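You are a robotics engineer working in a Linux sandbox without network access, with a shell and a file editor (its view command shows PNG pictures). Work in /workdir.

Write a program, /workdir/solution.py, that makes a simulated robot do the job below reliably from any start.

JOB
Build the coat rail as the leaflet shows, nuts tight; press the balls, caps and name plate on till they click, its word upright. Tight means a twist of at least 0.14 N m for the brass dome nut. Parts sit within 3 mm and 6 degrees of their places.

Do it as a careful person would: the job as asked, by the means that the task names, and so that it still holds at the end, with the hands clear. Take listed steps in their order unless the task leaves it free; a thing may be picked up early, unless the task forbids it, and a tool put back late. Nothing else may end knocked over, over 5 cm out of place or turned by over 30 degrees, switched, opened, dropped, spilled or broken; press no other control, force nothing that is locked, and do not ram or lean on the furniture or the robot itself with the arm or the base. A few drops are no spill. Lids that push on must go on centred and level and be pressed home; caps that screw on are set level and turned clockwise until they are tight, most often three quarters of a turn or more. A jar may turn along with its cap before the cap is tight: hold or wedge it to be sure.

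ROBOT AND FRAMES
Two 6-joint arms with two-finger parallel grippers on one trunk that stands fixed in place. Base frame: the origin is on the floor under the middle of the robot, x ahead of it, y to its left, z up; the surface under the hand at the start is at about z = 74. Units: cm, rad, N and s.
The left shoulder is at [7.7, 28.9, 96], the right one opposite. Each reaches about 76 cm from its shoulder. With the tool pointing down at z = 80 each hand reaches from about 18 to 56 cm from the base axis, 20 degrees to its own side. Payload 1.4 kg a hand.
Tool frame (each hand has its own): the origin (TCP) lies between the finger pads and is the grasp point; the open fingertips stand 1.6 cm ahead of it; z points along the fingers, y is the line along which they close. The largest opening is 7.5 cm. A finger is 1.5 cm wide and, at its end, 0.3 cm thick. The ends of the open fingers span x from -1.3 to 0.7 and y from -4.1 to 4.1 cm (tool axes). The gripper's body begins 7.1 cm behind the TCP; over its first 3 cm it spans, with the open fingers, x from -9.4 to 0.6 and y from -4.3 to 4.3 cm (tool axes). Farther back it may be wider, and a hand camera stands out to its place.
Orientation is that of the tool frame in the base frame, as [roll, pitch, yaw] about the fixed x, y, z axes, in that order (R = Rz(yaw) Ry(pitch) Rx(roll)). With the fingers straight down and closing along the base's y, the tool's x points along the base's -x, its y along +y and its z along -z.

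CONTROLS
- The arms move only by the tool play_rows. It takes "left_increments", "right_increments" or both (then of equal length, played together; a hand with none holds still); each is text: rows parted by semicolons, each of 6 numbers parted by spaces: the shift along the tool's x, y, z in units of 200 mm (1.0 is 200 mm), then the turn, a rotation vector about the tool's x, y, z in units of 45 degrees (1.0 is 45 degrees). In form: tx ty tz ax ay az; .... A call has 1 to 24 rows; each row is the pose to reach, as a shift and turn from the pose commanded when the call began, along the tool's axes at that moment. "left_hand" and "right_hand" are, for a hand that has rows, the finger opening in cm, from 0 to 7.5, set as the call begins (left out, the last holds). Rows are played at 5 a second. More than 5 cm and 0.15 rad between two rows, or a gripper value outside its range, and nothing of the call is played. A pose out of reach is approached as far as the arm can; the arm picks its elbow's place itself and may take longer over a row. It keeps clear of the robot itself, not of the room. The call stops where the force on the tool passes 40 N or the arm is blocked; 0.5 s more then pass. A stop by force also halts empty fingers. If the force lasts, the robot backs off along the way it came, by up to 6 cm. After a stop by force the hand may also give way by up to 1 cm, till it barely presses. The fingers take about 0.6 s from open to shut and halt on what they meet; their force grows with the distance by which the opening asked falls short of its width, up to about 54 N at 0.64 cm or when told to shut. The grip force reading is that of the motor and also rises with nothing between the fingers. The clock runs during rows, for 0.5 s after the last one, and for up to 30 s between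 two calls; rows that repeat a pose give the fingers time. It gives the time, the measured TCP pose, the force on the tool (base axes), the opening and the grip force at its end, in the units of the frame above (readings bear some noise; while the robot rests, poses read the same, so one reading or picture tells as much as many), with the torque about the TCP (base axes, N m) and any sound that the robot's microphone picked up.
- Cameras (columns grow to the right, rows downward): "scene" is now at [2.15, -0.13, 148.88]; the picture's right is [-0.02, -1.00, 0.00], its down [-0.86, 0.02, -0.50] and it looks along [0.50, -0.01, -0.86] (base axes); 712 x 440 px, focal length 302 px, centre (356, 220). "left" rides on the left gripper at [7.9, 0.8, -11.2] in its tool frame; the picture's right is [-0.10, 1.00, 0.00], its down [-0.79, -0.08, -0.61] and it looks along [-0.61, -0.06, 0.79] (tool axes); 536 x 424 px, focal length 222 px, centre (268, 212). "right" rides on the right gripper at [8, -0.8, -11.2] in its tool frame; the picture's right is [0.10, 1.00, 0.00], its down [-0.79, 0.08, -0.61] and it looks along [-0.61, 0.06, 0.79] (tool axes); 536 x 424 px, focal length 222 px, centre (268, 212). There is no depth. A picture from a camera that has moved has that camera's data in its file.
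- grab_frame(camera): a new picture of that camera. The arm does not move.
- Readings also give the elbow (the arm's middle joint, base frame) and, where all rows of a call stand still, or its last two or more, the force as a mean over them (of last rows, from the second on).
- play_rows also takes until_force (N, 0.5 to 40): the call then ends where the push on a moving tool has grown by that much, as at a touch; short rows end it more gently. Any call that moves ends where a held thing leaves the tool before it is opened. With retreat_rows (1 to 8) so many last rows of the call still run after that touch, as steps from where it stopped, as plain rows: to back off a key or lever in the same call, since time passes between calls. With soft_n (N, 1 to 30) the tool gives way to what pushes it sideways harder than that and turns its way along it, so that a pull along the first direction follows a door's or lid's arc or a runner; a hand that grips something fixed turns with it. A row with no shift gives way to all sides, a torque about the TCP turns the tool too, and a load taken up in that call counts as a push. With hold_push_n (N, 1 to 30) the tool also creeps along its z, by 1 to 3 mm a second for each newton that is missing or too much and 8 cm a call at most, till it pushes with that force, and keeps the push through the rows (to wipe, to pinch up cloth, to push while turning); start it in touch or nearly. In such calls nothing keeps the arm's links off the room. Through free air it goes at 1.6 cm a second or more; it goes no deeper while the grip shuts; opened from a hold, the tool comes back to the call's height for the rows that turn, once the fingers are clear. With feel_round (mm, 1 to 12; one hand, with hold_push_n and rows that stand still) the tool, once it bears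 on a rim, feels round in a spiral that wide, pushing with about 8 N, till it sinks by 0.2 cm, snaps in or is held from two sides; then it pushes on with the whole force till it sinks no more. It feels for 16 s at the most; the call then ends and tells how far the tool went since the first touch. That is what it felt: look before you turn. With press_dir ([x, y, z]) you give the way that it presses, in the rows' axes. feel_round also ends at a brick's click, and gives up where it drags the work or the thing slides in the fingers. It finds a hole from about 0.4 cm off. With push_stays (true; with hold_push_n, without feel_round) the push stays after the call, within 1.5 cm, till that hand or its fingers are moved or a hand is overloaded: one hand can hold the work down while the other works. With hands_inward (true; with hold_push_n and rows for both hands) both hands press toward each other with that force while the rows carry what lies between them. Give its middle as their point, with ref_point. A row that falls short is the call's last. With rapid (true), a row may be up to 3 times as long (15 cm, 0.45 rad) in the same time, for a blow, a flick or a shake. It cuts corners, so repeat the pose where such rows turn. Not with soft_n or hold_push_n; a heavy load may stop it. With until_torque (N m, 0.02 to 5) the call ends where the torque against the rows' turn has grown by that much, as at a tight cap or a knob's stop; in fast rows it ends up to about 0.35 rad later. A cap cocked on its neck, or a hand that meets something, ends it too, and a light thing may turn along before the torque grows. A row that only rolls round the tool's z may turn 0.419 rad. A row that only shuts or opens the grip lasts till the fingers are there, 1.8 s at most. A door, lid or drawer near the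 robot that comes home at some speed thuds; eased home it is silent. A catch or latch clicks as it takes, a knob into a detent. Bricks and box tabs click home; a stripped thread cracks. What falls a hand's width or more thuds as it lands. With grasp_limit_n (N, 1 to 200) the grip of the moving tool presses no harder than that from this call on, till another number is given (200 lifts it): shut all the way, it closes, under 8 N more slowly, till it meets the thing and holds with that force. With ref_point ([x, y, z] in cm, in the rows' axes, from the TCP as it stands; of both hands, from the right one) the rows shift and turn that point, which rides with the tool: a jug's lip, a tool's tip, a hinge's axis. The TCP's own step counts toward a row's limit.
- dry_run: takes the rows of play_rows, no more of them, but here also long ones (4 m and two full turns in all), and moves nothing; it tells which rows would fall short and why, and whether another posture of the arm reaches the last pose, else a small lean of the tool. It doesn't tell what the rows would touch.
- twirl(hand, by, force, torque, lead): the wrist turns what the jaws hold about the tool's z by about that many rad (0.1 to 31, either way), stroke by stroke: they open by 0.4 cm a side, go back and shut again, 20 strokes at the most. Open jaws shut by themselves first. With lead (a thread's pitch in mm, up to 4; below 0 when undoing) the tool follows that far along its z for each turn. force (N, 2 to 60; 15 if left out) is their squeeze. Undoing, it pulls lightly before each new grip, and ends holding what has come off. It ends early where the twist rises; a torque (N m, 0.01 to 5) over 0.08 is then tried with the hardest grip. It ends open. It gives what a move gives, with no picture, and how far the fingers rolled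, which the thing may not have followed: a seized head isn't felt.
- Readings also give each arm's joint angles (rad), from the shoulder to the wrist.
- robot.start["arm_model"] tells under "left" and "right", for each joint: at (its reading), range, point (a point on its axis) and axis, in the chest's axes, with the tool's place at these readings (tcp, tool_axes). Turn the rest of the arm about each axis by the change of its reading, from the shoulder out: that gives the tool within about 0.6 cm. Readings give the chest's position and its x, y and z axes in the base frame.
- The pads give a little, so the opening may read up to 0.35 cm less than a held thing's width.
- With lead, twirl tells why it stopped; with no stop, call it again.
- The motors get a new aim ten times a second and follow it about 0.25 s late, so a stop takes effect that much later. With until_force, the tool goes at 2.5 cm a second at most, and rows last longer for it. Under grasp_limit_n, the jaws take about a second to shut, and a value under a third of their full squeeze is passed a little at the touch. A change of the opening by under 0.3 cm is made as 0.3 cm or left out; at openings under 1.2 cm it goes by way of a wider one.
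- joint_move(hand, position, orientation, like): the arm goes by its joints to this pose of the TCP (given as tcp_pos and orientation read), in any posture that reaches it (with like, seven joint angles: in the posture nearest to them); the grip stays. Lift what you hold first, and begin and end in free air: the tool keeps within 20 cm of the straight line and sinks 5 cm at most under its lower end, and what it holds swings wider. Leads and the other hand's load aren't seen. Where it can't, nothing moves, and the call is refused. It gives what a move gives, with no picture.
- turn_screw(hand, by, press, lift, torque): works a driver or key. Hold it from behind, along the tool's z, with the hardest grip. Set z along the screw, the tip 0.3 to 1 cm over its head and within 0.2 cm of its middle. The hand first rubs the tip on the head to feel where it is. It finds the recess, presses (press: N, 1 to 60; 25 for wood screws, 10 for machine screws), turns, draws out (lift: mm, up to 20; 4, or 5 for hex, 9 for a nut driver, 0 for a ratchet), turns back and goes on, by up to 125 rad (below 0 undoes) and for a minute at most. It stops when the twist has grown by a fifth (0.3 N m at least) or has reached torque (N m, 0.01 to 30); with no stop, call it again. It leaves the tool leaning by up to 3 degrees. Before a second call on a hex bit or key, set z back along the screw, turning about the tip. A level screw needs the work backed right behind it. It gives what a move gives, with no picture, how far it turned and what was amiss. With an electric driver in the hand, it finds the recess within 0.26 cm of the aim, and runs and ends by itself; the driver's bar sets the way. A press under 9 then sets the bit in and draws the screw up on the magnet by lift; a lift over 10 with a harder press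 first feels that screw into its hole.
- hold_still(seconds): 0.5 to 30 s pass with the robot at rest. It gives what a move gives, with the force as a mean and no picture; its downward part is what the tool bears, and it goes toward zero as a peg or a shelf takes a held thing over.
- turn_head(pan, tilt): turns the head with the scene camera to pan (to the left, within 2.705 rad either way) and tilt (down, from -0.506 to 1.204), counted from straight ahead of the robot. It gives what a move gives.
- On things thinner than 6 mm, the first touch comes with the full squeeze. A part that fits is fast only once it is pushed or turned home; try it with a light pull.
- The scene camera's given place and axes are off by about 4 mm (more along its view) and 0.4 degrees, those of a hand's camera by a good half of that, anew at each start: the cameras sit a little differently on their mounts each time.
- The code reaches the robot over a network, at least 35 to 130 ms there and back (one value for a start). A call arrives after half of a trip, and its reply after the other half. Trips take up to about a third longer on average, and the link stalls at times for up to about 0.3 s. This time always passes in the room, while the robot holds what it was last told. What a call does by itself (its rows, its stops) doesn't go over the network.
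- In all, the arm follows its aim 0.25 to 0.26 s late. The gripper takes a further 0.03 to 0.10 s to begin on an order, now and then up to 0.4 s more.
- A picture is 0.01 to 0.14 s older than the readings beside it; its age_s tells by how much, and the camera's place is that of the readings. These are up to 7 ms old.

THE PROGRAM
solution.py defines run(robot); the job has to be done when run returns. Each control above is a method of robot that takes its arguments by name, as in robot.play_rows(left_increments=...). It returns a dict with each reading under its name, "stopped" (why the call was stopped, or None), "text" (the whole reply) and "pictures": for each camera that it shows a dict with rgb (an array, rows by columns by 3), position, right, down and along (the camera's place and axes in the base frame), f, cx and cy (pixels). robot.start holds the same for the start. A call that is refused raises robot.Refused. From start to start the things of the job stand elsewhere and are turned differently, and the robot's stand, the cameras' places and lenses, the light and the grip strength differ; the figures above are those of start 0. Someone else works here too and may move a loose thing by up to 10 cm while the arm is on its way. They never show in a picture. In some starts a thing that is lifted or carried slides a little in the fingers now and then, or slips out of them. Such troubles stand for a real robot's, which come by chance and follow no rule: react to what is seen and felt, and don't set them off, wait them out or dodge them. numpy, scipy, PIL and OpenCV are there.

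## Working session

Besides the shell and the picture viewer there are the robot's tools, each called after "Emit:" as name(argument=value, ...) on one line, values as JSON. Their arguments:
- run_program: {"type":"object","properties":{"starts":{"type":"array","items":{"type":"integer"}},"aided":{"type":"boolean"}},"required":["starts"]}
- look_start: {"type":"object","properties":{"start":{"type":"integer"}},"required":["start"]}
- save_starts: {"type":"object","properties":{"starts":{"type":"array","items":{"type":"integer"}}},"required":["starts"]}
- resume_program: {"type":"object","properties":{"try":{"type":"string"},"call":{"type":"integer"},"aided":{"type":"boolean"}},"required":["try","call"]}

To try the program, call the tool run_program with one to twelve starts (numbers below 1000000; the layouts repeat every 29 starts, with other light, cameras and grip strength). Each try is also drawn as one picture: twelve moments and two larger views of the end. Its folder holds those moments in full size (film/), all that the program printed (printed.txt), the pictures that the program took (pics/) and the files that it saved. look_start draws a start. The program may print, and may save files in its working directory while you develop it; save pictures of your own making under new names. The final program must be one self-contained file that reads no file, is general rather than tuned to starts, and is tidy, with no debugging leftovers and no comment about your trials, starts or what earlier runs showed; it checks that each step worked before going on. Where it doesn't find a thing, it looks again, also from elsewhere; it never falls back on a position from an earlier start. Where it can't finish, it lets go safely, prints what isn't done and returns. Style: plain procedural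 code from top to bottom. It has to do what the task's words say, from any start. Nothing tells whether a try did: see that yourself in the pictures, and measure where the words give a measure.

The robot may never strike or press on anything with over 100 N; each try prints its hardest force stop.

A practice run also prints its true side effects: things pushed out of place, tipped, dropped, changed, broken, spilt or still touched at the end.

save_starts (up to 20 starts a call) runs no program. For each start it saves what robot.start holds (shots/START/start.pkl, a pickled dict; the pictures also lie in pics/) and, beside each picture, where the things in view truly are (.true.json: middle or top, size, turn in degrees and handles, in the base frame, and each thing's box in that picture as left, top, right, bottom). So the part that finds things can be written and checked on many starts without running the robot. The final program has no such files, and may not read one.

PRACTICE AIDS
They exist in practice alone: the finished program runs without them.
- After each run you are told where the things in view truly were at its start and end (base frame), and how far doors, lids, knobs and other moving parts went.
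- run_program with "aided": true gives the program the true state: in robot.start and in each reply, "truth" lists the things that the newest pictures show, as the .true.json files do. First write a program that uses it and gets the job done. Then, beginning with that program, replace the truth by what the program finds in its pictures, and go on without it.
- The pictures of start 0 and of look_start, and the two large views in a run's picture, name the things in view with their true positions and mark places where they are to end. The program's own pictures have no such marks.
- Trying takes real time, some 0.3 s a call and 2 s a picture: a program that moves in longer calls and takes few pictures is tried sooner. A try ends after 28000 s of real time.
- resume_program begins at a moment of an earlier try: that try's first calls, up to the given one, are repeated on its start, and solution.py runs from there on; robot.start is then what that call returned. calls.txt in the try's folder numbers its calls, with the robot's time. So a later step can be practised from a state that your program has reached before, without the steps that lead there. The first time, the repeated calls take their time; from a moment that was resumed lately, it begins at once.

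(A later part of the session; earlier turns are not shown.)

```bash
cd /workdir/dev; cat m1b_shapes.py m5_fit.py m6_scene.py
```

```text
# ------------------------------------------------------------------ shapes
# A shape is a list of convex pieces, each given by its corners.

def lathe(profile, at=(0, 0, 0), n=20):
    """A round piece from its (radius, height) profile."""
    around = np.linspace(0, 2 * np.pi, n, endpoint=False)
    return np.array([(r * np.cos(a), r * np.sin(a), z) for r, z in profile for a in around]) + at


def slab(half_x, half_y, low, high, radius=0.0, at=(0, 0, 0)):
    """A box whose upright edges are rounded."""
    corner = lathe([(radius, low), (radius, high)], n=16 if radius else 1)
    return np.concatenate([corner + [sx * (half_x - radius), sy * (half_y - radius), 0]
                           for sx in (1, -1) for sy in (1, -1)]) + at


def tube(spine, radius):
    """Pieces of a round rod that bends in the xz plane."""
    spine = np.asarray(spine, float)
    along = np.gradient(spine, axis=0)
    rings = [lathe([(radius, 0)], n=12) @ rot(1, np.arctan2(d[0], d[2])).T + p for p, d in zip(spine, along)]
    return [np.r_[a, b] for a, b in zip(rings, rings[1:])]


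# A finger, level by level from its tip: z, least x, its thickness there, and that at its other edge.
FINGER = np.array([[1.6, -0.9, 0.2, 0.2], [1.2, -1.3, 0.27, 0.27], [0, -2.2, 0.5, 0.5], [-1.2, -3.2, 0.8, 0.9],
                   [-2.6, -4.5, 1.15, 1.5], [-3.8, -6.0, 1.5, 2.2], [-4.8, -8.0, 1.8, 2.8], [-5.5, -9.4, 2.0, 3.2],
                   [-7.0, -9.4, 2.0, 3.2]])
FINGER_EDGE = 0.7


def finger_shape(opening):
    levels = [np.array([(x, opening / 2 + y, z) for x in (least, FINGER_EDGE) for y in (0, thick)])
              for z, least, _, thick in FINGER]
    return [np.r_[a, b] * [1, side, 1] for a, b in zip(levels, levels[1:]) for side in (1, -1)]


# Every part's frame has its origin on the underside, and in the finished rail
# the rail's axes: x away from the robot, y along the rail, z up.
HOOK_TIP = np.array([-4.28, 0, 6.0])
HOOK_SPINE = [(-4.05, 0, 0.58), (-4.85, 0, 0.58), (-5.46, 0, 0.85), (-6.04, 0, 1.6), (-6.23, 0, 2.5),
              (-6.0, 0, 3.4), (-5.38, 0, 4.1), (-4.58, 0, 4.8), (-4.28, 0, 5.45)]
HOOK_PIN = lathe([(0.25, 0), (0.25, 0.75)], HOOK_TIP)
# The round parts' profiles, and the radii of the hole and of the flat ring on their undersides.
ROUND = {"nut": [(1, 0), (1.05, 0.1), (1.05, 1.05), (0.95, 1.31), (0.63, 1.6), (0.3, 1.7)],
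         "ball": [(0.7, 0), (0.98, 0.25), (1.1, 0.6), (1.1, 1.36), (0.96, 1.73), (0.55, 2.02)],
         "cap": [(1.03, 0), (1.03, 0.92), (0.8, 1.18)]}
UNDERSIDES = {"nut": (0.29, 0.5, 0.8), "ball": (0.29, 0.5, 0.55), "cap": (0.62, 0.76, 0.88)}
SHAPES = {
    "plate": [slab(3.88, 1.69, 0, 0.4, 0.7)],
    "hook": [slab(3.24, 0.9, 0, 0.43, 0.55, (-1.75, 0, 0)), *tube(HOOK_SPINE, 0.46),
             lathe([(0.46, -0.6), (0.6, -0.15), (0.6, 0)], HOOK_TIP)],
    "name": [slab(1.3, 2.77, 0, 1.0)],
    **{kind: [lathe(profile)] for kind, profile in ROUND.items()}}
MIDDLE = {kind: (np.concatenate(shape).min(0) + np.concatenate(shape).max(0)) / 2 for kind, shape in SHAPES.items()}
# The ways in which a part lies still, the upright one first.
RESTS = {"plate": [np.eye(3)],
         "hook": [np.eye(3), rot(0, 1.65), rot(0, -1.65)],
         "name": [np.eye(3), rot(1, np.pi), rot(1, np.pi / 2), rot(1, -np.pi / 2)],
         **{kind: [np.eye(3), rot(1, np.pi / 2), rot(1, -np.pi / 2), rot(1, np.pi)] for kind in ROUND}}

# The frames of the fixtures lie in the middle of their tops.
RAIL_TOP, STATIONS, SCREWS = 76.6, (14.5, 6.5, -6.5, -14.5), (19.22, -19.22)
STUD_X, PIN_X, SCREW_X = 1.71, -0.69, -0.09
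STUD = lathe([(0.29, 0), (0.29, 1.38), (0.21, 1.48)])
PIN = lathe([(0.21, 0), (0.21, 0.88), (0.13, 0.98)])
SCREW = lathe([(0.52, 0), (0.52, 0.41)])
CLIP = slab(0.55, 1.94, 0, 0.3)
STEEL = ([STUD + [STUD_X, y, 0] for y in STATIONS] + [PIN + [PIN_X, y, 0] for y in STATIONS]
         + [SCREW + [SCREW_X, y, 0] for y in SCREWS] + [CLIP + [SCREW_X, 0, 0]])
# Half sizes of the table top, the rail's jig, the plates' rack and the caps' peg board.
TOP, JIG, RACK, BOARD = (41.5, 80.0), (6.7, 23.0), (4.0, 14.7), (10.65, 8.05)
FIXTURES = {
    "table": [slab(*TOP, -9, 0), slab(90, 5, -9, 90, at=(0, -85.5, 0))],
    "rail": [slab(5, 21.15, -3, 0), slab(*JIG, -3, -2), slab(4, 22.8, -3, -0.6),
             *(slab(6.7, 3.5, -3, -0.6, at=(0, y, 0)) for y in (16.9, -16.9)), *STEEL],
    "rack": [slab(*RACK, -1, 0), *(slab(0.38, 14.5, -1, 0.9, at=(x, 0, 0)) for x in (2.45, -2.45))],
    "board": [slab(*BOARD, -1, 0), *(slab(0.6, 0.6, -1, 1.0, at=(5.35 * x, 5.35 * y, 0))
                                     for x in (-1.5, -0.5, 0.5, 1.5) for y in (-1, 0, 1))]}
# The leaflet leans back from its lower edge.
SHEET = np.array([[0, 21, 0], [0, -21, 0], [14.85, -21, 25.7], [14.85, 21, 25.7]])
# The platform that the arms stand on, the robot's column and the arms' bases, in the base frame.
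BODY = [slab(12.9, 43.9, 78.2, 86.8, at=(5, 0, 0)), slab(10, 10, 0, 150),
        *(slab(7, 7, 86, 103, at=(6, y, 0)) for y in (30, -30))]


# -------------------------------------------------------- fitting outlines

def contour(view, shape, t, spacing=2.0):
    """Spots on a shape's outline: its own points there, their pixels and the outward normals.

    Corners with a fourth number 0 mark an edge that does not show."""
    points, normals, edges = [shape[0][:0]], [np.zeros((0, 2))], []
    for piece in shape:
        pixels = project(view, apply(t, piece[:, :3]))
        if pixels.min() < -300 or pixels.max() > 1000:
            continue
        order = cv2.convexHull(pixels.astype(np.float32), returnPoints=False)[:, 0]
        order = np.r_[order, order[0]]
        sides = np.diff(pixels[order], axis=0)
        ends = np.r_[0, np.cumsum(np.hypot(*sides.T) + 1e-9)]
        at = np.arange(0.5, ends[-1] / spacing) * spacing
        k = np.searchsorted(ends, at) - 1
        share = ((at - ends[k]) / (ends[k + 1] - ends[k]))[:, None]
        outward = unit(sides @ [[0, -1], [1, 0]])
        points.append(piece[order[k]] * (1 - share) + piece[order[k + 1]] * share)
        normals.append(outward[k])
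        edges.append((outward, (outward * pixels[order[:-1]]).sum(1)))
    points, normals = np.concatenate(points), np.concatenate(normals)
    pixels = project(view, apply(t, points[:, :3]))
    keep = sample(view.free, pixels, cv2.INTER_NEAREST) > 0
    if points.shape[1] == 4:
        points, keep = points[:, :3], keep & (points[:, 3] > 0.15)
    for outward, limit in edges if len(edges) > 1 else []:
        keep &= ((pixels + 0.7 * normals) @ outward.T - limit).max(1) > 0
    return points[keep], pixels[keep], normals[keep]


def paint(view, shape, t, margin=0):
    """Mask of the pixels that a shape covers."""
    mask = np.zeros(view.rgb.shape[:2], np.uint8)
    for piece in shape:
        pixels = project(view, apply(t, piece))
        if pixels.min() > -900:
            cv2.fillConvexPoly(mask, cv2.convexHull(np.round(pixels).astype(np.int32)), 1)
    return cv2.dilate(mask, np.ones((2 * margin + 1,) * 2, np.uint8))


def prepare(view):
    """Adds the balanced colours, and the mask of what the robot leaves free."""
    view.colours = balanced(view)
    view.free = np.pad(np.ones(np.subtract(view.rgb.shape[:2], 6), np.uint8), 3)
    if view.camera != "scene":
        view.free &= 1 - paint(view, finger_shape(view.gap), view.tool, 3)
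    else:
        cube = slab(4.5, 4.5, -4.5, 4.5, 4)
        links = [np.r_[cube + a, cube + b] for joints in view.arms for a, b in zip(joints, joints[1:])]
        view.free &= 1 - paint(view, links, np.eye(4))
    return view


def edge_scores(view, material, pixels, normals, reach):
    """How much each offset along the normals looks like the material's border, from 0 to 1."""
    n = int(2 * reach)
    colours = sample(view.colours, pixels[:, None] + np.arange(-n - 6, n + 7)[:, None] / 2 * normals[:, None])
    tones = colours @ np.array([[0.3, 1.2, -1.5], [0.4, 0, 3], [0.3, -1.2, -1.5]], np.float32)
    step = np.linalg.norm(tones[:, 8:-4] - tones[:, 4:-8], axis=-1)
    step = (step / (0.1 + cv2.dilate(step, np.ones((1, 9))))) ** 2
    like = cv2.blur(likeness(material, colours), (3, 1))
    inside, outside = like[:, 2:-10], like[:, 10:-2]
    return np.arange(-n, n + 1) / 2, step * np.clip(0.25 + 0.75 * inside - 0.5 * outside, 0, 1).astype(np.float32)


def fit(views, models, t, spread, reaches=(6, 3, 2.5), axes=np.eye(3), slack=0.002):
    """Moves a pose till its models' outlines lie on the pictures' edges.

    models lists (material, shape); spread is how far the pose may be off along
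    and about the axes.  The first joint's backlash lets each picture be off by
    the angle slack; the angle found is noted as its swivel.  Returns the pose and
    how well it fits in each picture."""
    middle = apply(t, np.concatenate([piece[:, :3] for _, shape in models for piece in shape]).mean(0))
    stiffness = np.r_[spread, np.full(len(views), slack + 1e-6)] ** -2.0
    x = np.zeros(len(stiffness))

    def moved(swivel=0.0, pivot=np.zeros(3)):
        own = pose(middle + axes @ x[:3], turn(axes @ x[3:6])) @ shifted(t, -middle)
        return pose(pivot, rot(2, -swivel)) @ shifted(own, -pivot)

    for reach in reaches:
        slopes, scores, owners = [], [], []
        for i, view in enumerate(views):
            pivot = arm_base(view.camera) if view.camera in SIDE else np.zeros(3)
            now = moved(x[6 + i], pivot)
            for material, shape in models:
                points, pixels, normals = contour(view, shape, now)
                if len(points):
                    points = apply(now, points)
                    depth = (points - view.pose[:3, 3]) @ view.pose[:3, 2]
                    slope = np.c_[normals * view.f, -((pixels - view.centre) * normals).sum(1)]
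                    slope = slope @ view.pose[:3, :3].T / depth[:, None]
                    swivel = np.outer(np.cross(slope, points - pivot)[:, 2], np.eye(len(views))[i])
                    slopes.append(np.c_[slope @ axes, np.cross(points - middle, slope) @ axes, swivel])
                    offsets, score = edge_scores(view, material, pixels, normals, reach)
                    scores.append(score)
                    owners += [i] * len(score)
        if not slopes:
            return t, np.zeros(len(views))
        slopes, scores, change = np.concatenate(slopes), np.concatenate(scores), 0 * x
        for blur in np.geomspace(reach / 2, max(reach / 6, 0.7), 10):
            weights = scores * np.exp(-0.5 * ((offsets - (slopes @ change)[:, None]) / blur) ** 2) / blur
            change = np.linalg.solve(slopes.T * weights.sum(1) @ slopes + np.diag(stiffness),
                                     slopes.T @ (weights @ offsets) - stiffness * x)
        x = x + change
    for view, swivel in zip(views, x[6:]):
        view.swivel = swivel
    found = sample(scores, np.c_[2 * (slopes @ change - offsets[0]), np.arange(len(scores))])
    return moved(), np.bincount(owners, found, len(views)) / (np.bincount(owners, minlength=len(views)) + 5)


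# ---------------------------------------------------- the table's fixtures

def box_kernel(half, yaw, step, rim=1.0):
    """Weights that give the mean over a turned rectangle, less that over a rim round it."""
    n = int((np.hypot(*half) + 1.5 * rim) / step)
    out = (np.abs(np.moveaxis(np.mgrid[-n:n + 1, -n:n + 1], 0, -1) * step @ rot(2, yaw)[:2, :2]) - half).max(-1)
    inside = ramp(out, step / 2, -step / 2)
    around = ramp(out, rim + step / 2, rim - step / 2) - inside
    return (inside / inside.sum() - 0.6 * around / around.sum()).astype(np.float32)


def find_rectangle(image, grid, half, yaws):
    """The pose of the rectangle that an image on a level grid shows best."""
    best = (0.4, None)
    for yaw in np.radians(yaws):
        scores = cv2.filter2D(image.astype(np.float32), -1, box_kernel(half, yaw, grid[1, 0, 0] - grid[0, 0, 0]))
        if scores.max() > best[0]:
            best = scores.max(), pose(grid.reshape(-1, 3)[scores.argmax()], rot(2, yaw))
    if best[1] is None:
        raise Trouble("the rail, the rack or the peg board is not to be seen")
    return best[1]


def within(points, frame, half):
    """Whether points lie over a rectangle."""
    return (np.abs(apply(inverse(frame), points)[..., :2]) < half).all(-1)


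def on_table(points, margin=0.0):
    return within(points, W.table, np.subtract(TOP, margin))


def find_table(view):
    """The table top's frame, from its front and right edges."""
    table = likeness("table", view.colours)

    def border(grid):
        share = sample(table, project(view, grid)).mean(1)
        rise = share[5:] - share[:-5]
        return rise.max(), grid[rise.argmax() + 2].mean(0)

    yaws = rot(2, np.radians(np.arange(-12, 12.1, 0.5)))
    fronts = [border(level_grid(pose([26, 10, TABLE], axes), 14, 55, 0.4)) for axes in yaws]
    best = np.argmax([rise for rise, _ in fronts])
    front = pose(fronts[best][1], yaws[best])
    corner = border(level_grid(front @ pose([58, -72, 0], rot(2, np.pi / 2)), 22, 20, 0.4))[1]
    return front @ pose([TOP[0], apply(inverse(front), corner)[1] + TOP[1], 0])


def find_leaflet(view):
    """The frame of the leaflet's lower edge."""
    paper = cv2.blur(likeness("name", view.colours) * np.minimum(view.colours[..., 1], 2), (3, 3))
    places = level_grid(shifted(W.rail @ pose([24, 0, 0]), (TABLE - RAIL_TOP) * UP), 14, 20, 1.0).reshape(-1, 3)
    share = np.linspace(0.03, 0.97, 25)[:, None, None]
    border = (SHEET * share + np.roll(SHEET, 1, 0) * (1 - share)).reshape(-1, 3) - SHEET.mean(0)
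    best = (-1, None)
    for axes in rot(2, np.radians(np.arange(-35, 36, 2))):
        inner, outer = (sample(paper, project(view, places[:, None] + (border * k + SHEET.mean(0)) @ axes.T))
                        for k in (0.955, 1.045))
        scores = (inner - outer).mean(1)
        if scores.max() > best[0]:
            best = scores.max(), pose(places[scores.argmax()], axes)
    return fit([view], [("name", [SHEET])], best[1], [1, 1, 0.1, 0.003, 0.02, 0.05], slack=0)[0]


def find_fixtures(view):
    W.table = find_table(view)
    grid = level_grid(pose([50, 15, 75.2]), 38, 70, 0.4)
    colours = sample(view.colours, project(view, grid))
    wood = likeness("wood", colours) * on_table(grid, 1)
    W.rail = find_rectangle(wood, grid, JIG, np.arange(-20, 21, 1.5))
    wood *= ~within(grid, W.rail, np.add(JIG, 0.6))
    W.board = find_rectangle(wood, grid, BOARD, np.arange(-90, 90, 3))
    plates = np.max([likeness(colour, colours) for colour in PLATES], 0)
    wood = np.maximum(wood, plates) * ~within(grid, W.board, np.add(BOARD, 0.6)) * (grid[..., 0] < W.rail[0, 3])
    W.rack = find_rectangle(wood * on_table(grid, 1), grid, RACK, np.arange(-30, 31, 1.5))
    for name, half, top, low in (("rail", JIG, RAIL_TOP, 74.6), ("board", BOARD, 74.9, 74.9), ("rack", RACK, 74.6, 74.6)):
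        t = shifted(getattr(W, name), (top - 75.2) * UP)
        model = [("wood", [slab(*half, TABLE - top, low - top)])]
        setattr(W, name, fit([view], model, t, [0.5, 0.5, 1e-3, 1e-4, 1e-4, 0.03], (3, 2), slack=0)[0])
    W.leaflet = find_leaflet(view)


def bare_height(view, points):
    """The height of the table, rail or peg board about these points, if the head sees nothing else there."""
    heights = np.full(len(points), np.nan)
    for material, top, where in (("table", TABLE, on_table(points, 1)), ("wood", 74.9, within(points, W.board, (10, 7.5))),
                                 ("wood", RAIL_TOP, within(points, W.rail, (4.2, 20.3)))):
        bare = cv2.erode((likeness(material, cv2.blur(view.colours, (3, 3))) > 0.5).astype(np.uint8), np.ones((7, 7)))
        heights[where & (sample(bare, project(view, points), cv2.INTER_NEAREST) > 0)] = top
    return heights


# ------------------------------------------------------------- loose parts

def material(part):
    return part.colour or part.kind


def middle_of(part):
    return apply(part.pose, MIDDLE[part.kind])


def without(parts, part):
    return [one for one in parts if one is not part]


def floor_under(kind, point):
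    """The height of what a part at this place most likely rests on."""
    for frame, half, top in ((W.rail, (5, 21), RAIL_TOP), (W.rail, JIG, 74.6),
                             (W.board, BOARD, 75.7 if kind == "cap" else 74.9),
                             (W.rack, RACK, 75.5 if kind == "plate" else 74.6)):
        if within(point, frame, half):
            return top
    return TABLE


def resting(kind, axes, place):
    """The pose of a part that is turned so, with its middle over a place and its lowest point at that height."""
    lowest = (np.concatenate(SHAPES[kind]) @ axes[..., 2, :, None]).min((-2, -1))
    return pose(place - axes @ MIDDLE[kind] * [1, 1, 0] - lowest[..., None] * UP, axes)


def match(sights, kind, t, span, rise=0.0):
    """The score and pose, shifted by up to span and rise, whose outline best parts a material from the rest.

    sights lists pictures, each with its map of that material."""
    middle = apply(t, MIDDLE[kind])
    scales = [view.f / max((middle - view.pose[:3, 3]) @ view.pose[:3, 2], 1) for view, _ in sights]
    step = max(0.12 if span < 1.5 and not rise else 0.25, 0.6 / max(scales))
    places = level_grid(pose(middle), span, span, step).reshape(-1, 1, 3)
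    places = (places + np.arange(-rise, rise + step / 2, step)[:, None] * UP).reshape(-1, 3)
    scores = np.zeros(len(places))
    for (view, like), scale in zip(sights, scales):
        _, pixels, normals = contour(view, SHAPES[kind], t, max(0.35 * scale, 1.5))
        if len(pixels) >= 8:
            pixels = pixels + (project(view, places) - project(view, middle))[:, None]
            depth = max(0.25 * scale, 1.1) * normals
            scores += (sample(like, pixels - depth) - 0.8 * sample(like, pixels + depth)).mean(1) / len(sights)
    return scores.max(), shifted(t, places[scores.argmax()] - middle)


def search(sights, kind, pixel, span):
    """The score and pose of the resting part that best suits pictures, near a pixel of the first."""
    best, view = (0, None), sights[0][0]
    floor = floor_under(kind, at_height(view, pixel, TABLE + 1.5))
    yaws = np.radians([0] if kind in ROUND else np.arange(0, 360 if kind == "hook" else 180, 12))
    for rest in RESTS[kind][:3 if kind == "hook" else 1]:
        if best[0] < 0.7:
            rise = apply(resting(kind, rest, np.zeros(3)), MIDDLE[kind])[2]
            place = at_height(view, pixel, floor + rise) - rise * UP
            for yaw in yaws:
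                score, t = match(sights, kind, resting(kind, rot(2, yaw) @ rest, place), span)
                best = (score, t) if score > best[0] else best
    return best


def likeness_map(view, name):
    """Where a picture shows a material, leaving out the leaflet and what is off the table, far off or fitted."""
    like = likeness(name, view.colours)
    if name in ("ball", "name"):
        shade = cv2.blur(cv2.erode(view.colours[..., 1], np.ones((3, 3))), (31, 31))
        like *= ramp(view.colours[..., 1] / (shade + 1e-3), 1.05, 1.25)
    if name == "name":
        size = int(0.9 * view.f / (view.pose[2, 3] - TABLE)) | 1
        like = cv2.morphologyEx(like, cv2.MORPH_CLOSE, cv2.getStructuringElement(cv2.MORPH_ELLIPSE, (size, size)))
    ground = at_height(view, np.dstack(np.indices(like.shape)[::-1]), TABLE)
    # The platform may hide the table's front edge from the head, so the hands look beyond what it saw.
    like *= view.free * on_table(ground, 0.7 if view.camera == "scene" else -3.5) * (1 - paint(view, [SHEET], W.leaflet, 2))
    like *= outness(ground) < 88
    for part in W.fitted:
        if material(part) == name or (name, material(part)) in (("nut", "yellow"), ("cap", "red"), ("ball", "name")):
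            like *= 1 - paint(view, SHAPES[part.kind], part.pose, 2)
    return like.astype(np.float32)


def find_all(view, kind, colour, taken):
    """The parts of a kind that a picture shows, the surest first; taken masks what other parts explain."""
    like = likeness_map(view, colour or kind) * (1 - taken)
    scale = view.f / (view.pose[2, 3] - TABLE) * 0.8
    seeds, parts = cv2.GaussianBlur(like, (0, 0), scale * (0.5 if kind in ROUND else 1.1)), []
    for _ in range(14):
        pixel = np.array(np.unravel_index(seeds.argmax(), seeds.shape)[::-1])
        if seeds.max() < (0.2 if kind == "hook" else 0.35):
            break
        score, t = search([(view, like)], kind, pixel, 1.0 if kind in ROUND else 3.0)
        cv2.circle(seeds, pixel, int(scale * (1.3 if kind in ROUND else 2.5)), 0, -1)
        if score > 0.35:
            if not any(one.kind == kind and np.linalg.norm((one.pose - t)[:2, 3]) < 1.5 for one in W.mirages):
                parts.append(SimpleNamespace(kind=kind, colour=colour, pose=t, score=score))
            free = 1 - paint(view, SHAPES[kind], t)
            like, seeds = like * free, seeds * cv2.erode(free, np.ones((3, 3)))
    return sorted(parts, key=lambda part: -part.score)


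COUNTS = {"plate": 1, "name": 1, "hook": 4, "ball": 4, "nut": 4, "cap": 2}


def find_parts(view):
    """The loose parts that a picture shows."""
    parts, taken = [], np.zeros(view.free.shape, np.uint8)
    for kind, count in COUNTS.items():
        for colour in PLATES if kind == "plate" else [None]:
            missing = count - sum(material(part) == (colour or kind) for part in W.fitted)
            found = find_all(view, kind, colour, taken)[:missing] if missing else []
            parts += found
            for part in found:
                if material(part) in ("yellow", "name"):
                    taken |= paint(view, SHAPES[kind], part.pose, 1)
    return parts
```

```bash
cd /workdir/dev; cat m7_space.py m8_examine.py; cat x13.py
```

```text
# ------------------------------------------------- keeping clear of things

def boxes_of(shape, t, rounded=0.0):
    """Boxes round a shape's pieces: frame, half sizes and the radius of the edges."""
    halves = [np.ptp(piece, axis=0) / 2 for piece in shape]
    return [(t @ pose(piece.min(0) + half), half, rounded * half.min()) for piece, half in zip(shape, halves)]


def part_boxes(parts, *but):
    return [box for part in parts if not any(part is one for one in but)
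            for box in boxes_of(SHAPES[part.kind], part.pose, 0.8)]


def fixed_boxes():
    boxes = [box for name, shape in FIXTURES.items() for box in boxes_of(shape, getattr(W, name))]
    boxes += boxes_of([slab(1.5, 21.5, 0, 30.5, at=(0.7, 0, 0))], W.leaflet @ pose(axes=rot(1, np.pi / 6)))
    return boxes + boxes_of(BODY, np.eye(4)) + part_boxes(W.fitted)


def obstacles(*but):
    return fixed_boxes() + part_boxes(W.parts, *but)


def hand_balls(opening):
    """Spheres (x, y, z, radius) that fill the fingers, the gripper's body, the wrist and the camera."""
    balls = []
    for z in (1.5, 1.1, 0.6, 0, -0.8, -1.7, -2.8, -4, -5.3):
        least, thin, thick = (np.interp(-z, -FINGER[:, 0], column) for column in FINGER.T[1:])
        n = int((FINGER_EDGE - least - thick) / max(thin, 0.6)) + 2
        row = np.linspace((least + thin / 2, thin / 2), (FINGER_EDGE - thick / 2, thick / 2), n)
        balls += [(x, side * (opening / 2 + radius), z, radius) for side in (1, -1) for x, radius in row]
    balls += [(x, y, -7.6, 1.6) for x in (-7.9, -5.5, -3.1, -0.8) for y in (-2.9, -1, 1, 2.9)]
    balls += [(-4.4, 0, z, 3.6) for z in (-11, -15, -19, -23)] + [(x, 0, -11.7, 1.1) for x in (0, 2, 4, 6)]
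    return np.array(balls + [(8.4, 0, -11.6, 2.0)])


def part_balls(kind, t):
    """Spheres along a part's surface."""
    points = np.concatenate(SHAPES[kind])
    points = points[np.unique(np.round(points / 0.8), axis=0, return_index=True)[1]]
    if kind in ("plate", "name"):
        points = np.concatenate([MIDDLE[kind] + (points - MIDDLE[kind]) * [a, b, 1] for a in (1, 0.4) for b in (1, 0.4)])
    return np.c_[apply(t, points), np.zeros(len(points))]


def clearance(t, balls, boxes, most=2.0):
    """How far spheres that ride on poses stay from the boxes, up to a most."""
    points = apply(t, balls[:, :3]).reshape(-1, 3)
    radii = np.tile(balls[:, 3], len(points) // len(balls))
    least = np.full(len(points), most)
    order = np.argsort(points[:, 2] - radii)
    points, radii = points[order], radii[order]
    low, high = points.min(0) - radii.max(), points.max(0) + radii.max()
    for frame, half, radius in boxes:
        middle, reach = frame[:3, 3], np.abs(frame[:3, :3]) @ half + most
        if (middle + reach > low).all() and (middle - reach < high).all():
            n = np.searchsorted(points[:, 2] - radii, middle[2] + reach[2])
            near = np.flatnonzero((np.abs(points[:n, 0] - middle[0]) < reach[0] + radii[:n])
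                                  & (np.abs(points[:n, 1] - middle[1]) < reach[1] + radii[:n]))
            out = np.abs((points[near] - middle) @ frame[:3, :3]) - half + radius
            far = np.linalg.norm(np.maximum(out, 0), axis=1) + np.minimum(out.max(1), 0) - radius - radii[near]
            least[order[near]] = np.minimum(least[order[near]], far)
    return least.reshape(t.shape[:-2] + (-1,)).min(-1)


def carried_balls(hand, opening=None):
    """The spheres of a hand and of what it holds."""
    balls = hand_balls(gap(hand) if opening is None else opening)
    if W.held and W.held.hand == hand:
        balls = np.r_[balls, part_balls(W.held.kind, W.held.in_hand)]
    return balls


# --------------------------------------------------------------- travelling

def other(hand):
    return "right" if hand == "left" else "left"


def reach_room(hand, t):
    """How far the joints are from their ends at these poses; below 0 is out of reach or near the other hand."""
    apart = np.linalg.norm((t - parking(other(hand)))[..., :2, 3], axis=-1)
    return np.where(apart > 20, joint_room(motors_for(hand, t)), -1)


def in_reach(hand, t, room=0.05):
    return reach_room(hand, t) > room


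def joint_path(hand, corners, step, spin):
    """True poses along straight ways in the joints, spaced evenly in time."""
    fine = np.concatenate([np.linspace(a, b, 30, endpoint=False) for a, b in zip(corners, corners[1:])] + [corners[-1:]])
    shifts, turns = steps_between(true_pose(hand, fine))
    time = np.r_[0, np.cumsum(np.maximum(shifts / step, turns / spin) + 1e-9)]
    paces = np.arange(int(time[-1]) + 3)
    paces = np.minimum(np.minimum(0.5 + 0.5 * paces, 0.2 + 0.35 * paces[::-1]), 1)
    at = np.cumsum(paces) / paces.sum() * time[-1]
    return true_pose(hand, np.stack([np.interp(at, time, joint) for joint in fine.T], 1))


def raised(hand, t, by):
    """Joint angles with the tool that much higher, and drawn in or out as far as the reach requires."""
    outward = unit((t[:3, 3] - arm_base(hand)) * [1, 1, 0])
    q = motors_for(hand, shifted(t, by * UP + np.outer([0, -0.25, 0.25, -0.5, 0.5, -1, 1, -1.5], by * outward)))
    return q[np.argmax(joint_room(q) > 0)] if (joint_room(q) > 0).any() else motors_for(hand, t)


def route(hand, target, balls, boxes):
    """The joint corners of the lowest way that keeps clear of the boxes, and by how much it does."""
    start, best = aimed(hand), (-np.inf, None)
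    ends = np.minimum(clearance(np.array([start, target]), balls, boxes) - 0.25, 1.3)
    heights = np.array([start[2, 3], target[2, 3]])
    for level in [0, *(heights.min() + np.array([1.5, 3, 5, 7, 9, 12, 16, 20, 25]))]:
        rises = np.maximum(level - heights, 0)
        corners = np.array([motors_for(hand, start), raised(hand, start, rises[0]),
                            raised(hand, target, rises[1]), motors_for(hand, target)])
        path = joint_path(hand, corners, 0.8, 0.06)
        away = [np.linalg.norm(path[:, :3, 3] - end[:3, 3], axis=1) for end in (start, target)]
        needed = np.minimum(np.minimum(ends[0] + 0.1 * away[0], ends[1] + 0.1 * away[1]), 1.3)
        spare = (clearance(path, balls, boxes) - needed).min()
        if spare > best[0] + 0.05:
            best = spare, corners
        if spare > 0:
            break
    return best[1], best[0]


def travel(hand, target, opening=None):
    """Takes a hand to a pose over and round whatever is in the way."""
    if not in_reach(hand, target, 0):
        raise Trouble("a place is out of reach")
    if W.working != hand:
        park()
        W.working = hand
    corners, spare = route(hand, target, carried_balls(hand, opening), obstacles())
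    if spare < -1.2:
        raise Trouble("there is no clear way")
    path = joint_path(hand, corners, 3.0 if W.held else 4.5, 0.14)
    if not play(hand, np.r_[path, path[-1:]], opening) and np.linalg.norm((tool(hand) - target)[:3, 3]) > 1.5:
        raise Trouble("the arm was stopped on its way")


def park():
    if W.working:
        travel(W.working, parking(W.working))
    W.working = None


def aimed_at(hand, point, rolls, near, far):
    """Random tool poses with these rolls, whose camera has a point in its free field at such a distance."""
    n, outward = len(rolls), np.arctan2(*(point - arm_base(hand))[1::-1])
    axes = pointing(outward, W.rng.uniform(-0.5, 1.1, n), W.rng.uniform(-0.5, 0.5, n)) @ rot(2, rolls)
    camera = pose(axes=axes) @ mount(hand)
    ray = unit(camera[:, :3, :3] @ W.rng.uniform([-0.5, -0.62, 1], [0.5, -0.42, 1], (n, 3))[..., None] @ [1])
    t = pose(point - ray * W.rng.uniform(near, far, (n, 1)) - camera[:, :3, 3], axes)
    return t[in_reach(hand, t, 0.08) & (np.abs(motors_for(hand, t)[:, 4]) < 0.45) & (ray[:, 2] < -0.3)]


def viewpoints(hand, point, count, overhead):
    """Tool poses from which a hand's camera has free and well spread views of a point, close by or from high above."""
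    t = aimed_at(hand, point, W.rng.uniform(-1.7, 1.7, 2000), *((27, 36) if overhead else (14, 28)))[:500]
    boxes = obstacles()
    t = t[clearance(t, hand_balls(4), boxes) > 1.5] if len(t) else t
    if not len(t):
        raise Trouble("a place cannot be looked at")
    eyes = (t @ mount(hand))[:, :3, 3] - point
    sights = pose(point + unit(eyes)[:, None] * np.arange(2, 12, 0.7)[:, None])
    hidden = clearance(sights, np.zeros((1, 4)), boxes).min(1) < 0.4
    q, last, chosen, steep = motors_for(hand, t), motors(hand), [], unit(eyes)[:, 2]
    cost = np.linalg.norm(eyes, axis=1) / 7 + 3 * hidden + 3 * ramp(steep, 0.55, 0.2) + 2 * ramp(q[:, 2], 1, 0.6)
    for _ in range(count):
        apart = np.arccos(np.clip(unit(eyes) @ unit(eyes[chosen]).T, -1, 1)).min(1, initial=0.9)
        chosen.append(np.argmin(cost + 0.3 * np.abs(q - last).max(1) - 4 * apart - 15 * overhead * steep))
        last = q[chosen[-1]]
    return t[chosen]


def look_round(hand, point, count, overhead=False):
    views = []
    for t in viewpoints(hand, point, count, overhead):
        travel(hand, t, 4)
        views.append(prepare(grab(hand)))
    return views


def look_from_head():
    park()
    return prepare(grab("scene"))


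def calibration_tour(hand):
    """Poses of all kinds from which a hand's camera sees the fixtures."""
    spots = [apply(W.rail, [-2, y * SIDE[hand], 0]) for y in (15, 5, -5)]
    spots += [W.rack[:3, 3], apply(W.rack, [0, 9, 0])] if hand == "left" else [W.board[:3, 3]] * 2
    boxes, poses, n, rng = obstacles(), [], 500, W.rng
    for k, roll in enumerate(np.linspace(-1.7, 1.7, 16)):
        spot = spots[3 * k % 5]
        outward = np.arctan2(*(spot - arm_base(hand))[1::-1])
        axes = pointing(outward, rng.uniform(-0.3, 0.8, n), rng.uniform(-0.35, 0.35, n)) @ rot(2, roll)
        camera = pose(axes=axes) @ MOUNT[hand]
        ray = unit(camera[:, :3, 2] - 0.5 * camera[:, :3, 1])
        t = pose(spot + rng.normal(size=(n, 3)) * [2, 2, 0] - ray * rng.uniform(19, 28, (n, 1)) - camera[:, :3, 3], axes)
        t = t[in_reach(hand, t, 0.1) & (t[:, 2, 3] > 84) & (ray[:, 2] < -0.7)][:40]
        poses += list(t[clearance(t, hand_balls(7.5) + [0, 0, 0, 2.5], boxes) > 1.9][:1]) if len(t) else []
    return poses


def survey():
    """Finds the fixtures and the parts with the head, which then stays as it is.  Returns its picture."""
    for pan, tilt in ((0.25, 1.0), (0.1, 1.05), (0.4, 0.95), (0.25, 1.15), (0.2, 0.85)):
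        W.robot.turn_head(pan=pan, tilt=tilt)
        W.reply = W.robot.hold_still(seconds=0.5)
        view = look_from_head()
        try:
            find_fixtures(view)
        except Trouble:
            continue
        W.parts = find_parts(view)
        return view
    raise Trouble("the rail, the rack or the peg board is not to be seen")


def calibrate():
    """Finds the errors of the arms and the head, and with them the true places of the fixtures."""
    for hand in SIDE:
        play(hand, joint_path(hand, np.array([motors(hand), motors_for(hand, parking(hand))]), 4.5, 0.14))
    views = [survey()]
    for _ in range(3):
        for hand in SIDE:
            for t in calibration_tour(hand):
                try:
                    travel(hand, t)
                    views.append(grab(hand))
                except Trouble:
                    lift(hand, 3)
        if adjust_bundle(views):
            find_fixtures(views[0])
            W.parts = find_parts(views[0])
            near = [prepare(view) for view in views[1::2]]
            t, quality = fit(near, landmarks(0, 30), W.rail, [0.5, 0.5, 0.15, 1e-3, 1e-3, 0.02], (10, 6, 4, 2.5), slack=5e-4)
            note("rail", (inverse(W.rail) @ t)[:3, 3], yaw_of(t) - yaw_of(W.rail), quality)
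            W.rail = t
            return
    raise Trouble("the arms could not be calibrated")


# ------------------------------------------------- measuring a part closely

# The name plate's lettering, a sign to the millimetre.
WORD = np.pad([[".+#".index(sign) for sign in row] for row in """
.++++....++#++...+++#+..++#++++..+##+.
+#####..+#####+..+####+.+#####++#####+
##++##+.###+##+..+####+.+####+.+##+###
##..+#+.##+.+##..+####+...##+..+#+.+##
##..+#+.##+.+##..+#+##+...##+..+##+...
##..+++.##+.+##..##++##...##+..+###+..
##......##+.+##..##++##...##+...+###+.
##......##+.+##..##.+##...##+....+###.
##..+...##+.+##..##..##...##+.....+###
##..##+.##+.+##..##..##...##+..+++.+##
##..##+.##+.+##.+######+..##+..+##..##
##..##+.##+.+##.+######+..##+..+##..##
###+##+.+##+##+.+##..##+..##+..+##+###
+#####..+#####+.+##..##+..##+...#####+
.++++.....+#+...+++..+++..+++....+##+.
""".split()], ((1, 1), (2, 2))).ravel()
WORD_SPOTS = -level_grid(pose([0, 0, -1.0]), 0.8, 2.05, 0.1).reshape(-1, 3)


def word_misses(view, t):
    """How a picture differs from the lettering for poses of the name plate; 2 in squares is no likeness."""
    pixels = project(view, apply(t, WORD_SPOTS))
    free = sample(view.free, pixels, cv2.INTER_NEAREST)[0]
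    seen, wanted = (unit(free * (x - (free * x).sum(-1, keepdims=True) / max(free.sum(), 1)))
                    for x in (sample(view.colours[..., 1].copy(), pixels), -WORD))
    return seen - wanted


def fit_word(view, t, span):
    """Moves the name plate in its own plane till its lettering lies on that in a picture."""
    x, steps = np.zeros(3), np.diag([0.04, 0.04, 0.02])

    def moved(x):
        return t @ pose(x * [1, 1, 0], rot(2, x[..., 2]))

    for yaw in (0, -0.07, 0.07):
        tries = np.r_[[x], level_grid(pose([0, 0, yaw]), span, span, 0.12).reshape(-1, 3)]
        x = tries[(word_misses(view, moved(tries)) ** 2).sum(1).argmin()]
    for _ in range(5):
        misses = word_misses(view, moved(x + np.r_[0 * steps[:1], steps, -steps]))
        slopes = (misses[1:4] - misses[4:]) / (2 * steps.sum(1, keepdims=True))
        x = x - np.linalg.solve(slopes @ slopes.T + np.eye(3), slopes @ misses[0])
    return moved(x), 1 - (misses[0] ** 2).sum() / 2


def find_word(views, t):
    """The name plate's pose near this one, by its lettering, and how well that shows in each picture."""
    ways = [[fit_word(view, t @ pose(axes=rot(2, yaw)), 0.6) for view in views] for yaw in (0, np.pi)]
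    poses, quality = map(np.array, zip(*max(ways, key=lambda fits: sum(q for _, q in fits))))
    weights = ramp(quality, 0.5, 0.8) + 1e-6
    centres = apply(poses, UP)
    sights = unit(centres - [view.pose[:3, 3] for view in views])
    across = weights[:, None, None] * (1.002 * np.eye(3) - sights[:, None] * sights[..., None])
    centre = np.linalg.solve(across.sum(0), (across @ centres[..., None]).sum(0))[:, 0]
    axes = Rotation.from_matrix(poses[:, :3, :3]).mean(weights).as_matrix()
    return pose(centre - axes[:, 2], axes), quality


def outline(part):
    return [("china" if part.kind in ("ball", "name") else material(part), SHAPES[part.kind])]


def tilted(kind, middle, axis):
    """The poses of a round part with this middle and axis; its y axis lies level."""
    x, y, z = np.moveaxis(axis, -1, 0)
    axes = rot(2, np.arctan2(y, x)) @ rot(1, np.arctan2(np.hypot(x, y), z))
    return pose(middle - axes @ MIDDLE[kind], axes)


# Points round a circle, each with a 1 appended, and evenly spread directions from straight up on.
CIRCLE = lathe([(1, 1)], n=48)
DIRECTIONS = rot(2, 2.39996 * np.arange(1200)) @ rot(1, np.arccos(np.linspace(1, -1, 1200))) @ UP


def robust_circles(radii, trust, tolerances):
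    """The shifts and sizes of the circles that best suit rows of radii, and what is left of those."""
    left = radii - np.median(radii, -1, keepdims=True)
    for tolerance in tolerances:
        weights = trust / (1 + (left / tolerance) ** 2) + 1e-4
        circles = np.linalg.solve(CIRCLE.T * weights[..., None, :] @ CIRCLE, ((weights * radii) @ CIRCLE)[..., None])[..., 0]
        left = radii - circles @ CIRCLE.T
    return circles, left


def rim(view, name, middle):
    """A round part's outline: its middle, the picture's axes there, and all round its radius and how sure that is."""
    along = unit(middle - view.pose[:3, 3])
    right = unit(np.cross(view.pose[:3, 1], along))
    across, shift = np.array([right, np.cross(along, right)]), np.zeros(2)
    for reach in (0.5, 0.35, 0.3):
        middle = middle + shift @ across
        pixels, beyond = (project(view, middle + radius * CIRCLE[:, :2] @ across) for radius in (1.05, 1.15))
        scale = 10 * np.linalg.norm(beyond - pixels, axis=1)
        offsets, scores = edge_scores(view, name, pixels, unit(beyond - pixels), np.ceil(2 * reach * scale.mean()) / 2)
        trust = scores.max(1) * sample(view.free, pixels, cv2.INTER_NEAREST)
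        peak = np.maximum(scores - 0.6 * scores.max(1, keepdims=True), 0) + 1e-9
        peak *= np.abs(offsets - offsets[scores.argmax(1), None]) < 1.6
        radii = 1.05 + peak @ offsets / peak.sum(1) / scale
        shift = robust_circles(radii, trust, (0.3, 0.15, 0.15))[0][:2]
    return middle, across, radii, trust


def axis_misfit(view, part, middle):
    """For each direction of a round part's axis: how ill its outline suits a picture, and how plainly its hole shows."""
    kind = part.kind
    middle, across, radii, trust = rim(view, outline(part)[0][0], middle)
    sight = middle - view.pose[:3, 3]
    cosines = (DIRECTIONS @ unit(CIRCLE[:, :2] @ across - sight / (sight @ sight)).T)[..., None]
    radius, height = np.transpose(ROUND[kind])
    widths = (cosines * (height - MIDDLE[kind][2]) + np.sqrt(np.abs(1 - cosines ** 2)) * radius).max(-1)
    model = np.min([np.roll(widths, k, -1) / CIRCLE[k, 0] for k in range(-6, 7)], 0)
    circles, left = robust_circles(radii - model, trust, (0.15, 0.06, 0.04))
    misfit = np.log1p((left / 0.025) ** 2) @ trust + np.minimum((circles[:, 2] / 0.04) ** 2, 20)
    poses = tilted(kind, middle + circles[:, :2] @ across, DIRECTIONS)
    hole, *ring = UNDERSIDES[kind]
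    inner, outer = (np.sort(sample(view.colours[..., 1].copy(), project(view, apply(poses, lathe(np.c_[pair, [0, 0]], n=8)))))
                    for pair in ((0.35 * hole, 0.7 * hole), ring))
    facing = ramp(DIRECTIONS @ unit(sight), 0.2, 0.45) * sample(view.free, project(view, poses[:, :3, 3]), cv2.INTER_NEAREST)
    return misfit, facing * (np.clip(1 - inner[:, :8].mean(1) / (outer[:, 1] + 0.01), 0, 0.35) - 0.1)


def locate_round(views, part, t):
    """A round part's pose near this one, with the way that it points."""
    kind = part.kind
    middle = apply(fit(views, outline(part), t, [0.3, 0.3, 0.3, 1e-4, 1e-4, 1e-4])[0], MIDDLE[kind])
    misfit, hole = np.sum([axis_misfit(view, part, middle) for view in views], 0)
    misfit[[0, -1]] *= 0.85
    axis = DIRECTIONS[np.argmin(misfit - 100 * hole)]
    D.info = misfit - 100 * hole
    t = tilted(kind, middle, UP if axis[2] > np.cos(0.15) else axis)
    return fit(views, outline(part), t, [0.4, 0.4, 0.4, 1e-4, 1e-4, 1e-4], (7, 4, 2.5))


def locate(views, part):
    """A part's pose in pictures from a hand, and how well it fits each."""
    kind, middle = part.kind, apply(part.pose, MIDDLE[part.kind])
    name = outline(part)[0][0]
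    sights = [(view, likeness_map(view, name)) for view in views]
    if kind in ROUND:
        return locate_round(views, part, match(sights, kind, tilted(kind, middle, UP), 1.25, 1.75)[1])
    tries = [match(sights, kind, pose(middle, rot(2, yaw)) @ shifted(part.pose, -middle), 1.25, 0.75) for yaw in (0, -0.15, 0.15)]
    if max(score for score, _ in tries) < 0.6:
        tries.append(search(sights, kind, project(views[0], middle), 2.5))
    t = max(tries, key=lambda pair: pair[0])[1]
    lean = 1e-4 if kind == "name" else 0.04
    t, quality = fit(views, outline(part), t, [0.4, 0.4, 0.4, lean, lean, 0.12], (8, 5, 3, 2.5))
    D.info = [round(score, 2) for score, _ in tries]
    return find_word(views, t) if kind == "name" else (t, quality)

def bring(kind, at, force=False):
    at = np.array([*at, 75.0])
    for _ in range(3):
        try:
            W.lost = at
            part = find_loose(kind, None, at)
            if force:
                place = sweep(part)
                part = part if place is None else find_loose(kind, None, place)
            part = fetch(part)
            relay(part, approach(part, None))
            note("BROUGHT", kind); print("brought", kind)
            return
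        except (Trouble, W.robot.Refused) as e:
            note("TROUBLE", e); recover()


def main(robot):
    s = int(os.getcwd().split("start")[-1])
    begin(robot)
    calibrate()
    checkpoint("calibrated")
    steps = []
    if s in (9, 20, 10, 38):
        steps = [(k, 2 if s == 38 else 3) for k in ("plate", "hook", "nut")]
    if s in (39, 67):
        steps = [(k, i) for k in ("plate", "hook", "ball") for i in (1, 2)] + [("name", 0)]
    if s in (1, 8, 30, 37):
        if s > 20:
            FLAT.clear()
        else:
            W.parts = W.parts
        bring("name", (67, 2))
        bring("ball", (70, -10), True); bring("nut", (70, -10), True)
    if s == 78:
        gather(); bring("ball", (75, -16))
    if s == 96:
        bring("nut", (75, -32)); bring("hook", (73, 42)); bring("hook", (80, 41))
    if s == 39:
        bring("hook", (80, 47))
    for kind, index in steps:
        try:
            do_step(kind, index)
        except Trouble as e:
            note("GAVE UP", kind, index, e); print("gave up", kind, index); break
        checkpoint("done %s %d" % (kind, index))
    park()

TRIES = 3

def run(robot):
    harness(robot, main)
```

```bash
cd /workdir/dev
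cat lg.sh; ./lg.sh 035_start67 215 246 | cut -c1-220
```

```text
#!/bin/bash
# lg.sh RUN from to : compact log excerpt (calls)
awk -v a=$2 -v b=$3 '{c=substr($1,2)+0} c>=a&&c<=b' /workdir/runs/$1/log.txt | sed -E 's/ T \[[^]]*\]//; s/([0-9]\.[0-9]{2})[0-9]/\1/g; s/  +/ /g; s/\[ /[/g; s/ \]/]/g; s/^\[([0-9]+) [0-9]+\]/\1/; s/ cpu.*//' | awk -v n=${4:-4} '/ work /{k++; if(k%n!=1&&n>1) next} !/ work /{k=0} {print}' | cut -c1-150
215 lower 1.20 [0.11 -0.02 0.34] [1.4 -0.3 -1.2]
216 lower 1.40 [0.09 -0.02 0.12] [-0.3 0.3 -0.5]
217 lower 1.60 [0.11 -0.02 -0.07] [-2.3 0.5 0.4]
218 lower 1.80 [0.14 -0.03 -0.11] [-3.5 0.9 1.8]
219 lower 2.00 [0.19 0.02 -0.14] [-2.9 0.5 5.8]
219 tap 0 -0.12 [0.19 0.02 -0.14] F [-2.9 0.5 5.8] gap 1.68
228 rail [0.05 0.03 -0.13] -0.00 [0.47 0.33 0.43] [2.53 -2.23 0.82]
228 check hook 1 [-0.01 -0.03 -0.12] [-0.00 0.00 0.00] [0.43 0.57 0.48]
228 truth [63.2, 16.4, 80.3] err [0.06 0.11 -0.43] yaw -90.00 tilt 0
228 CHECKPOINT done hook 1 call 228
236 examine left hook [73.47 42.24 77.] -> [73.55 42.39 76.95] tilt 1 yaw 106 [0.45 0.41 0.52]
236 truth [73.5, 42.2, 77.3] err [0.06 0.2 -0.34] yaw 16.00 tilt 0
236 plan left staged 4.38 2.70 yaw 16 pitch 60 [1.2]
238 over [0.01 -0.25 0.04] 0.53
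240 down [-0.01 0.00 0.00] [-3.2 -1. 0.8]
241 shut 0.00 1.20
242 TROUBLE the fingers missed a hook
```

```bash
cd /workdir/dev; grep -n "examine\|TROUBLE\|plan \|truth" ../runs/035_start9/log.txt | cut -c1-200 | head -30; echo; grep -n "examine\|TROUBLE\|plan \|truth\|held\|shut" ../runs/035_start38/log.txt | cut -c1-200 | head -40
```

```text
4:[75 137] examine left blue [47.998 17.464 75.7  ] -> [48.007 17.526 75.712] tilt 0 yaw 0 [0.674 0.599 0.533]
5:[75 137]       truth [48.0, 17.5, 75.7] err [0.01 0.03 0.01] yaw -90.000 tilt 0
6:[82 154] examine right blue [48.007 17.526 75.712] -> [48.048 17.421 75.873] tilt 6 yaw -0 [0.319 0.669 0.508]
7:[82 154]       truth [48.0, 17.5, 75.7] err [ 0.05 -0.08  0.17] yaw -90.000 tilt 0
8:[82 154] TROUBLE a plate cannot be gripped
11:[89 166]       truth [48.0, 3.5, 75.7] err [17.06 -8.08  0.97] yaw -90.000 tilt 0
12:[97 192] examine left blue [48.004 17.464 75.7  ] -> [47.97  17.514 75.704] tilt 4 yaw -0 [0.765 0.402 0.592]
13:[97 192]       truth [48.0, 17.5, 75.7] err [-0.03  0.01  0.  ] yaw -90.000 tilt 0
14:[97 192] TROUBLE a plate cannot be gripped
17:[105 210]       truth [48.0, 3.5, 75.7] err [16.99 -7.88  0.85] yaw -90.000 tilt 0
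18:[113 234] examine left blue [48.004 17.464 75.7  ] -> [47.956 17.447 75.679] tilt 0 yaw 0 [0.687 0.71  0.412]
19:[113 234]       truth [48.0, 17.5, 75.7] err [-0.04 -0.05 -0.02] yaw -90.000 tilt 0
20:[120 252] examine right blue [47.956 17.447 75.679] -> [47.959 17.554 75.722] tilt 1 yaw -0 [0.736 0.357 0.458]
21:[120 252]       truth [48.0, 17.5, 75.7] err [-0.04  0.05  0.02] yaw -90.000 tilt 0
22:[120 252] plan right direct 4.170 4.860 yaw -0 pitch 50 [3.36]
29:[135 274] TROUBLE the arm was stopped on its way

4:[76 137] examine left green [48.105  3.423 75.7  ] -> [47.977  3.442 75.746] tilt 0 yaw -0 [0.759 0.714 0.605]
5:[76 137]       truth [48.0, 3.5, 75.7] err [-0.02 -0.06  0.05] yaw -90.000 tilt 0
6:[76 137] plan left direct 1.400 4.860 yaw -0 pitch 40 [3.36]
10:[87 155]    shut 3.290 3.360
11:[89 156]    held [-0.051 -0.011  0.06 ] [0.007 0.004 0.002] [0.506] 3.290
12:[89 156] TROUBLE the plate is not held fit for its seat
21:[105 180]       truth [48.0, 10.5, 75.7] err [16.66 -7.2   1.03] yaw -90.000 tilt 0
22:[114 206] examine left green [45.608 44.997 74.2  ] -> [45.764 45.084 74.13 ] tilt 0 yaw 60 [0.725 0.554 0.601]
23:[114 206]       truth [45.8, 45.0, 74.2] err [-0.04  0.08 -0.07] yaw -30.000 tilt 0
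24:[114 206] plan left direct 3.476 4.860 yaw 60 pitch 50 [3.36]
28:[125 226]    shut 3.290 3.360
29:[127 228]    held [-0.033 -0.011  0.009] [-0.004  0.    -0.003] [0.501] 3.290
30:[131 235]    held [-0.037 -0.01   0.02 ] [-0.002  0.004 -0.004] [0.469] 3.290
32:[133 236]    held [-0.036 -0.012  0.02 ] [-0.003  0.004 -0.005] [0.469] 3.290
34:[135 237]    held [-0.037 -0.009  0.018] [-0.001  0.005 -0.003] [0.442] 3.290
36:[137 238]    held [-0.039 -0.011  0.031] [-0.002  0.011 -0.003] [0.389] 3.290
87:[191 291]       truth [64.7, 3.5, 76.8] err [-0.03  0.05  0.1 ] yaw -92.000 tilt 0
89:[200 317] examine left hook [57.399 38.048 77.   ] -> [57.616 38.216 76.918] tilt 0 yaw 0 [0.568 0.581 0.552]
90:[200 317]       truth [57.6, 38.1, 77.3] err [ 0.02  0.12 -0.38] yaw -90.000 tilt 0
91:[200 317] plan left direct 0.338 3.300 yaw 0 pitch 50 [1.8]
95:[211 334]    shut 1.690 1.800
96:[213 335]    held [-0.043 -0.02   0.032] [0.    0.    0.002] [0.551] 1.690
97:[217 342]    held [-0.053 -0.009  0.045] [0.001 0.004 0.   ] [0.659] 1.690
99:[219 342]    held [-0.03  -0.022  0.035] [0.    0.    0.002] [0.65] 1.690
101:[221 343]    held [-0.063 -0.014  0.079] [0.    0.012 0.001] [0.64] 1.690
103:[223 344]    held [-0.063 -0.015  0.093] [0.    0.014 0.001] [0.652] 1.690
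122:[245 367]       truth [63.2, 3.5, 80.3] err [ 0.2   0.26 -0.21] yaw -91.000 tilt 0
124:[255 397] examine left nut [40.774  0.487 74.85 ] -> [40.675  0.455 74.935] tilt 0 yaw -0 [0.45  0.608 0.604]
125:[255 397]       truth [40.7, 0.5, 74.9] err [-0.02 -0.04  0.03] yaw -44.000 tilt 0
127:[255 397] plan left direct 10.336 3.640 yaw -90 pitch 50 [2.14]
131:[267 418]    shut 2.040 2.140
132:[269 420]    held [-0.007 -0.003  0.005] [-0.    -0.004 -0.   ] [0.595] 2.040
133:[273 426]    held [-0.    -0.002  0.001] [-0. -0. -0.] [0.224] 2.040
135:[275 427]    held [ 0.001 -0.    -0.002] [-0.     0.001 -0.   ] [0.135] 2.040
137:[277 428]    held [ 0.001 -0.004  0.012] [ 0.  0. -0.] [0.221] 2.040
139:[279 429]    held [ 0.003 -0.006  0.02 ] [ 0.     0.001 -0.   ] [0.16] 2.040
327:[644 978]       truth [65.8, 3.5, 78.3] err [-0.17  0.09  0.27] yaw 39.000 tilt 0
```

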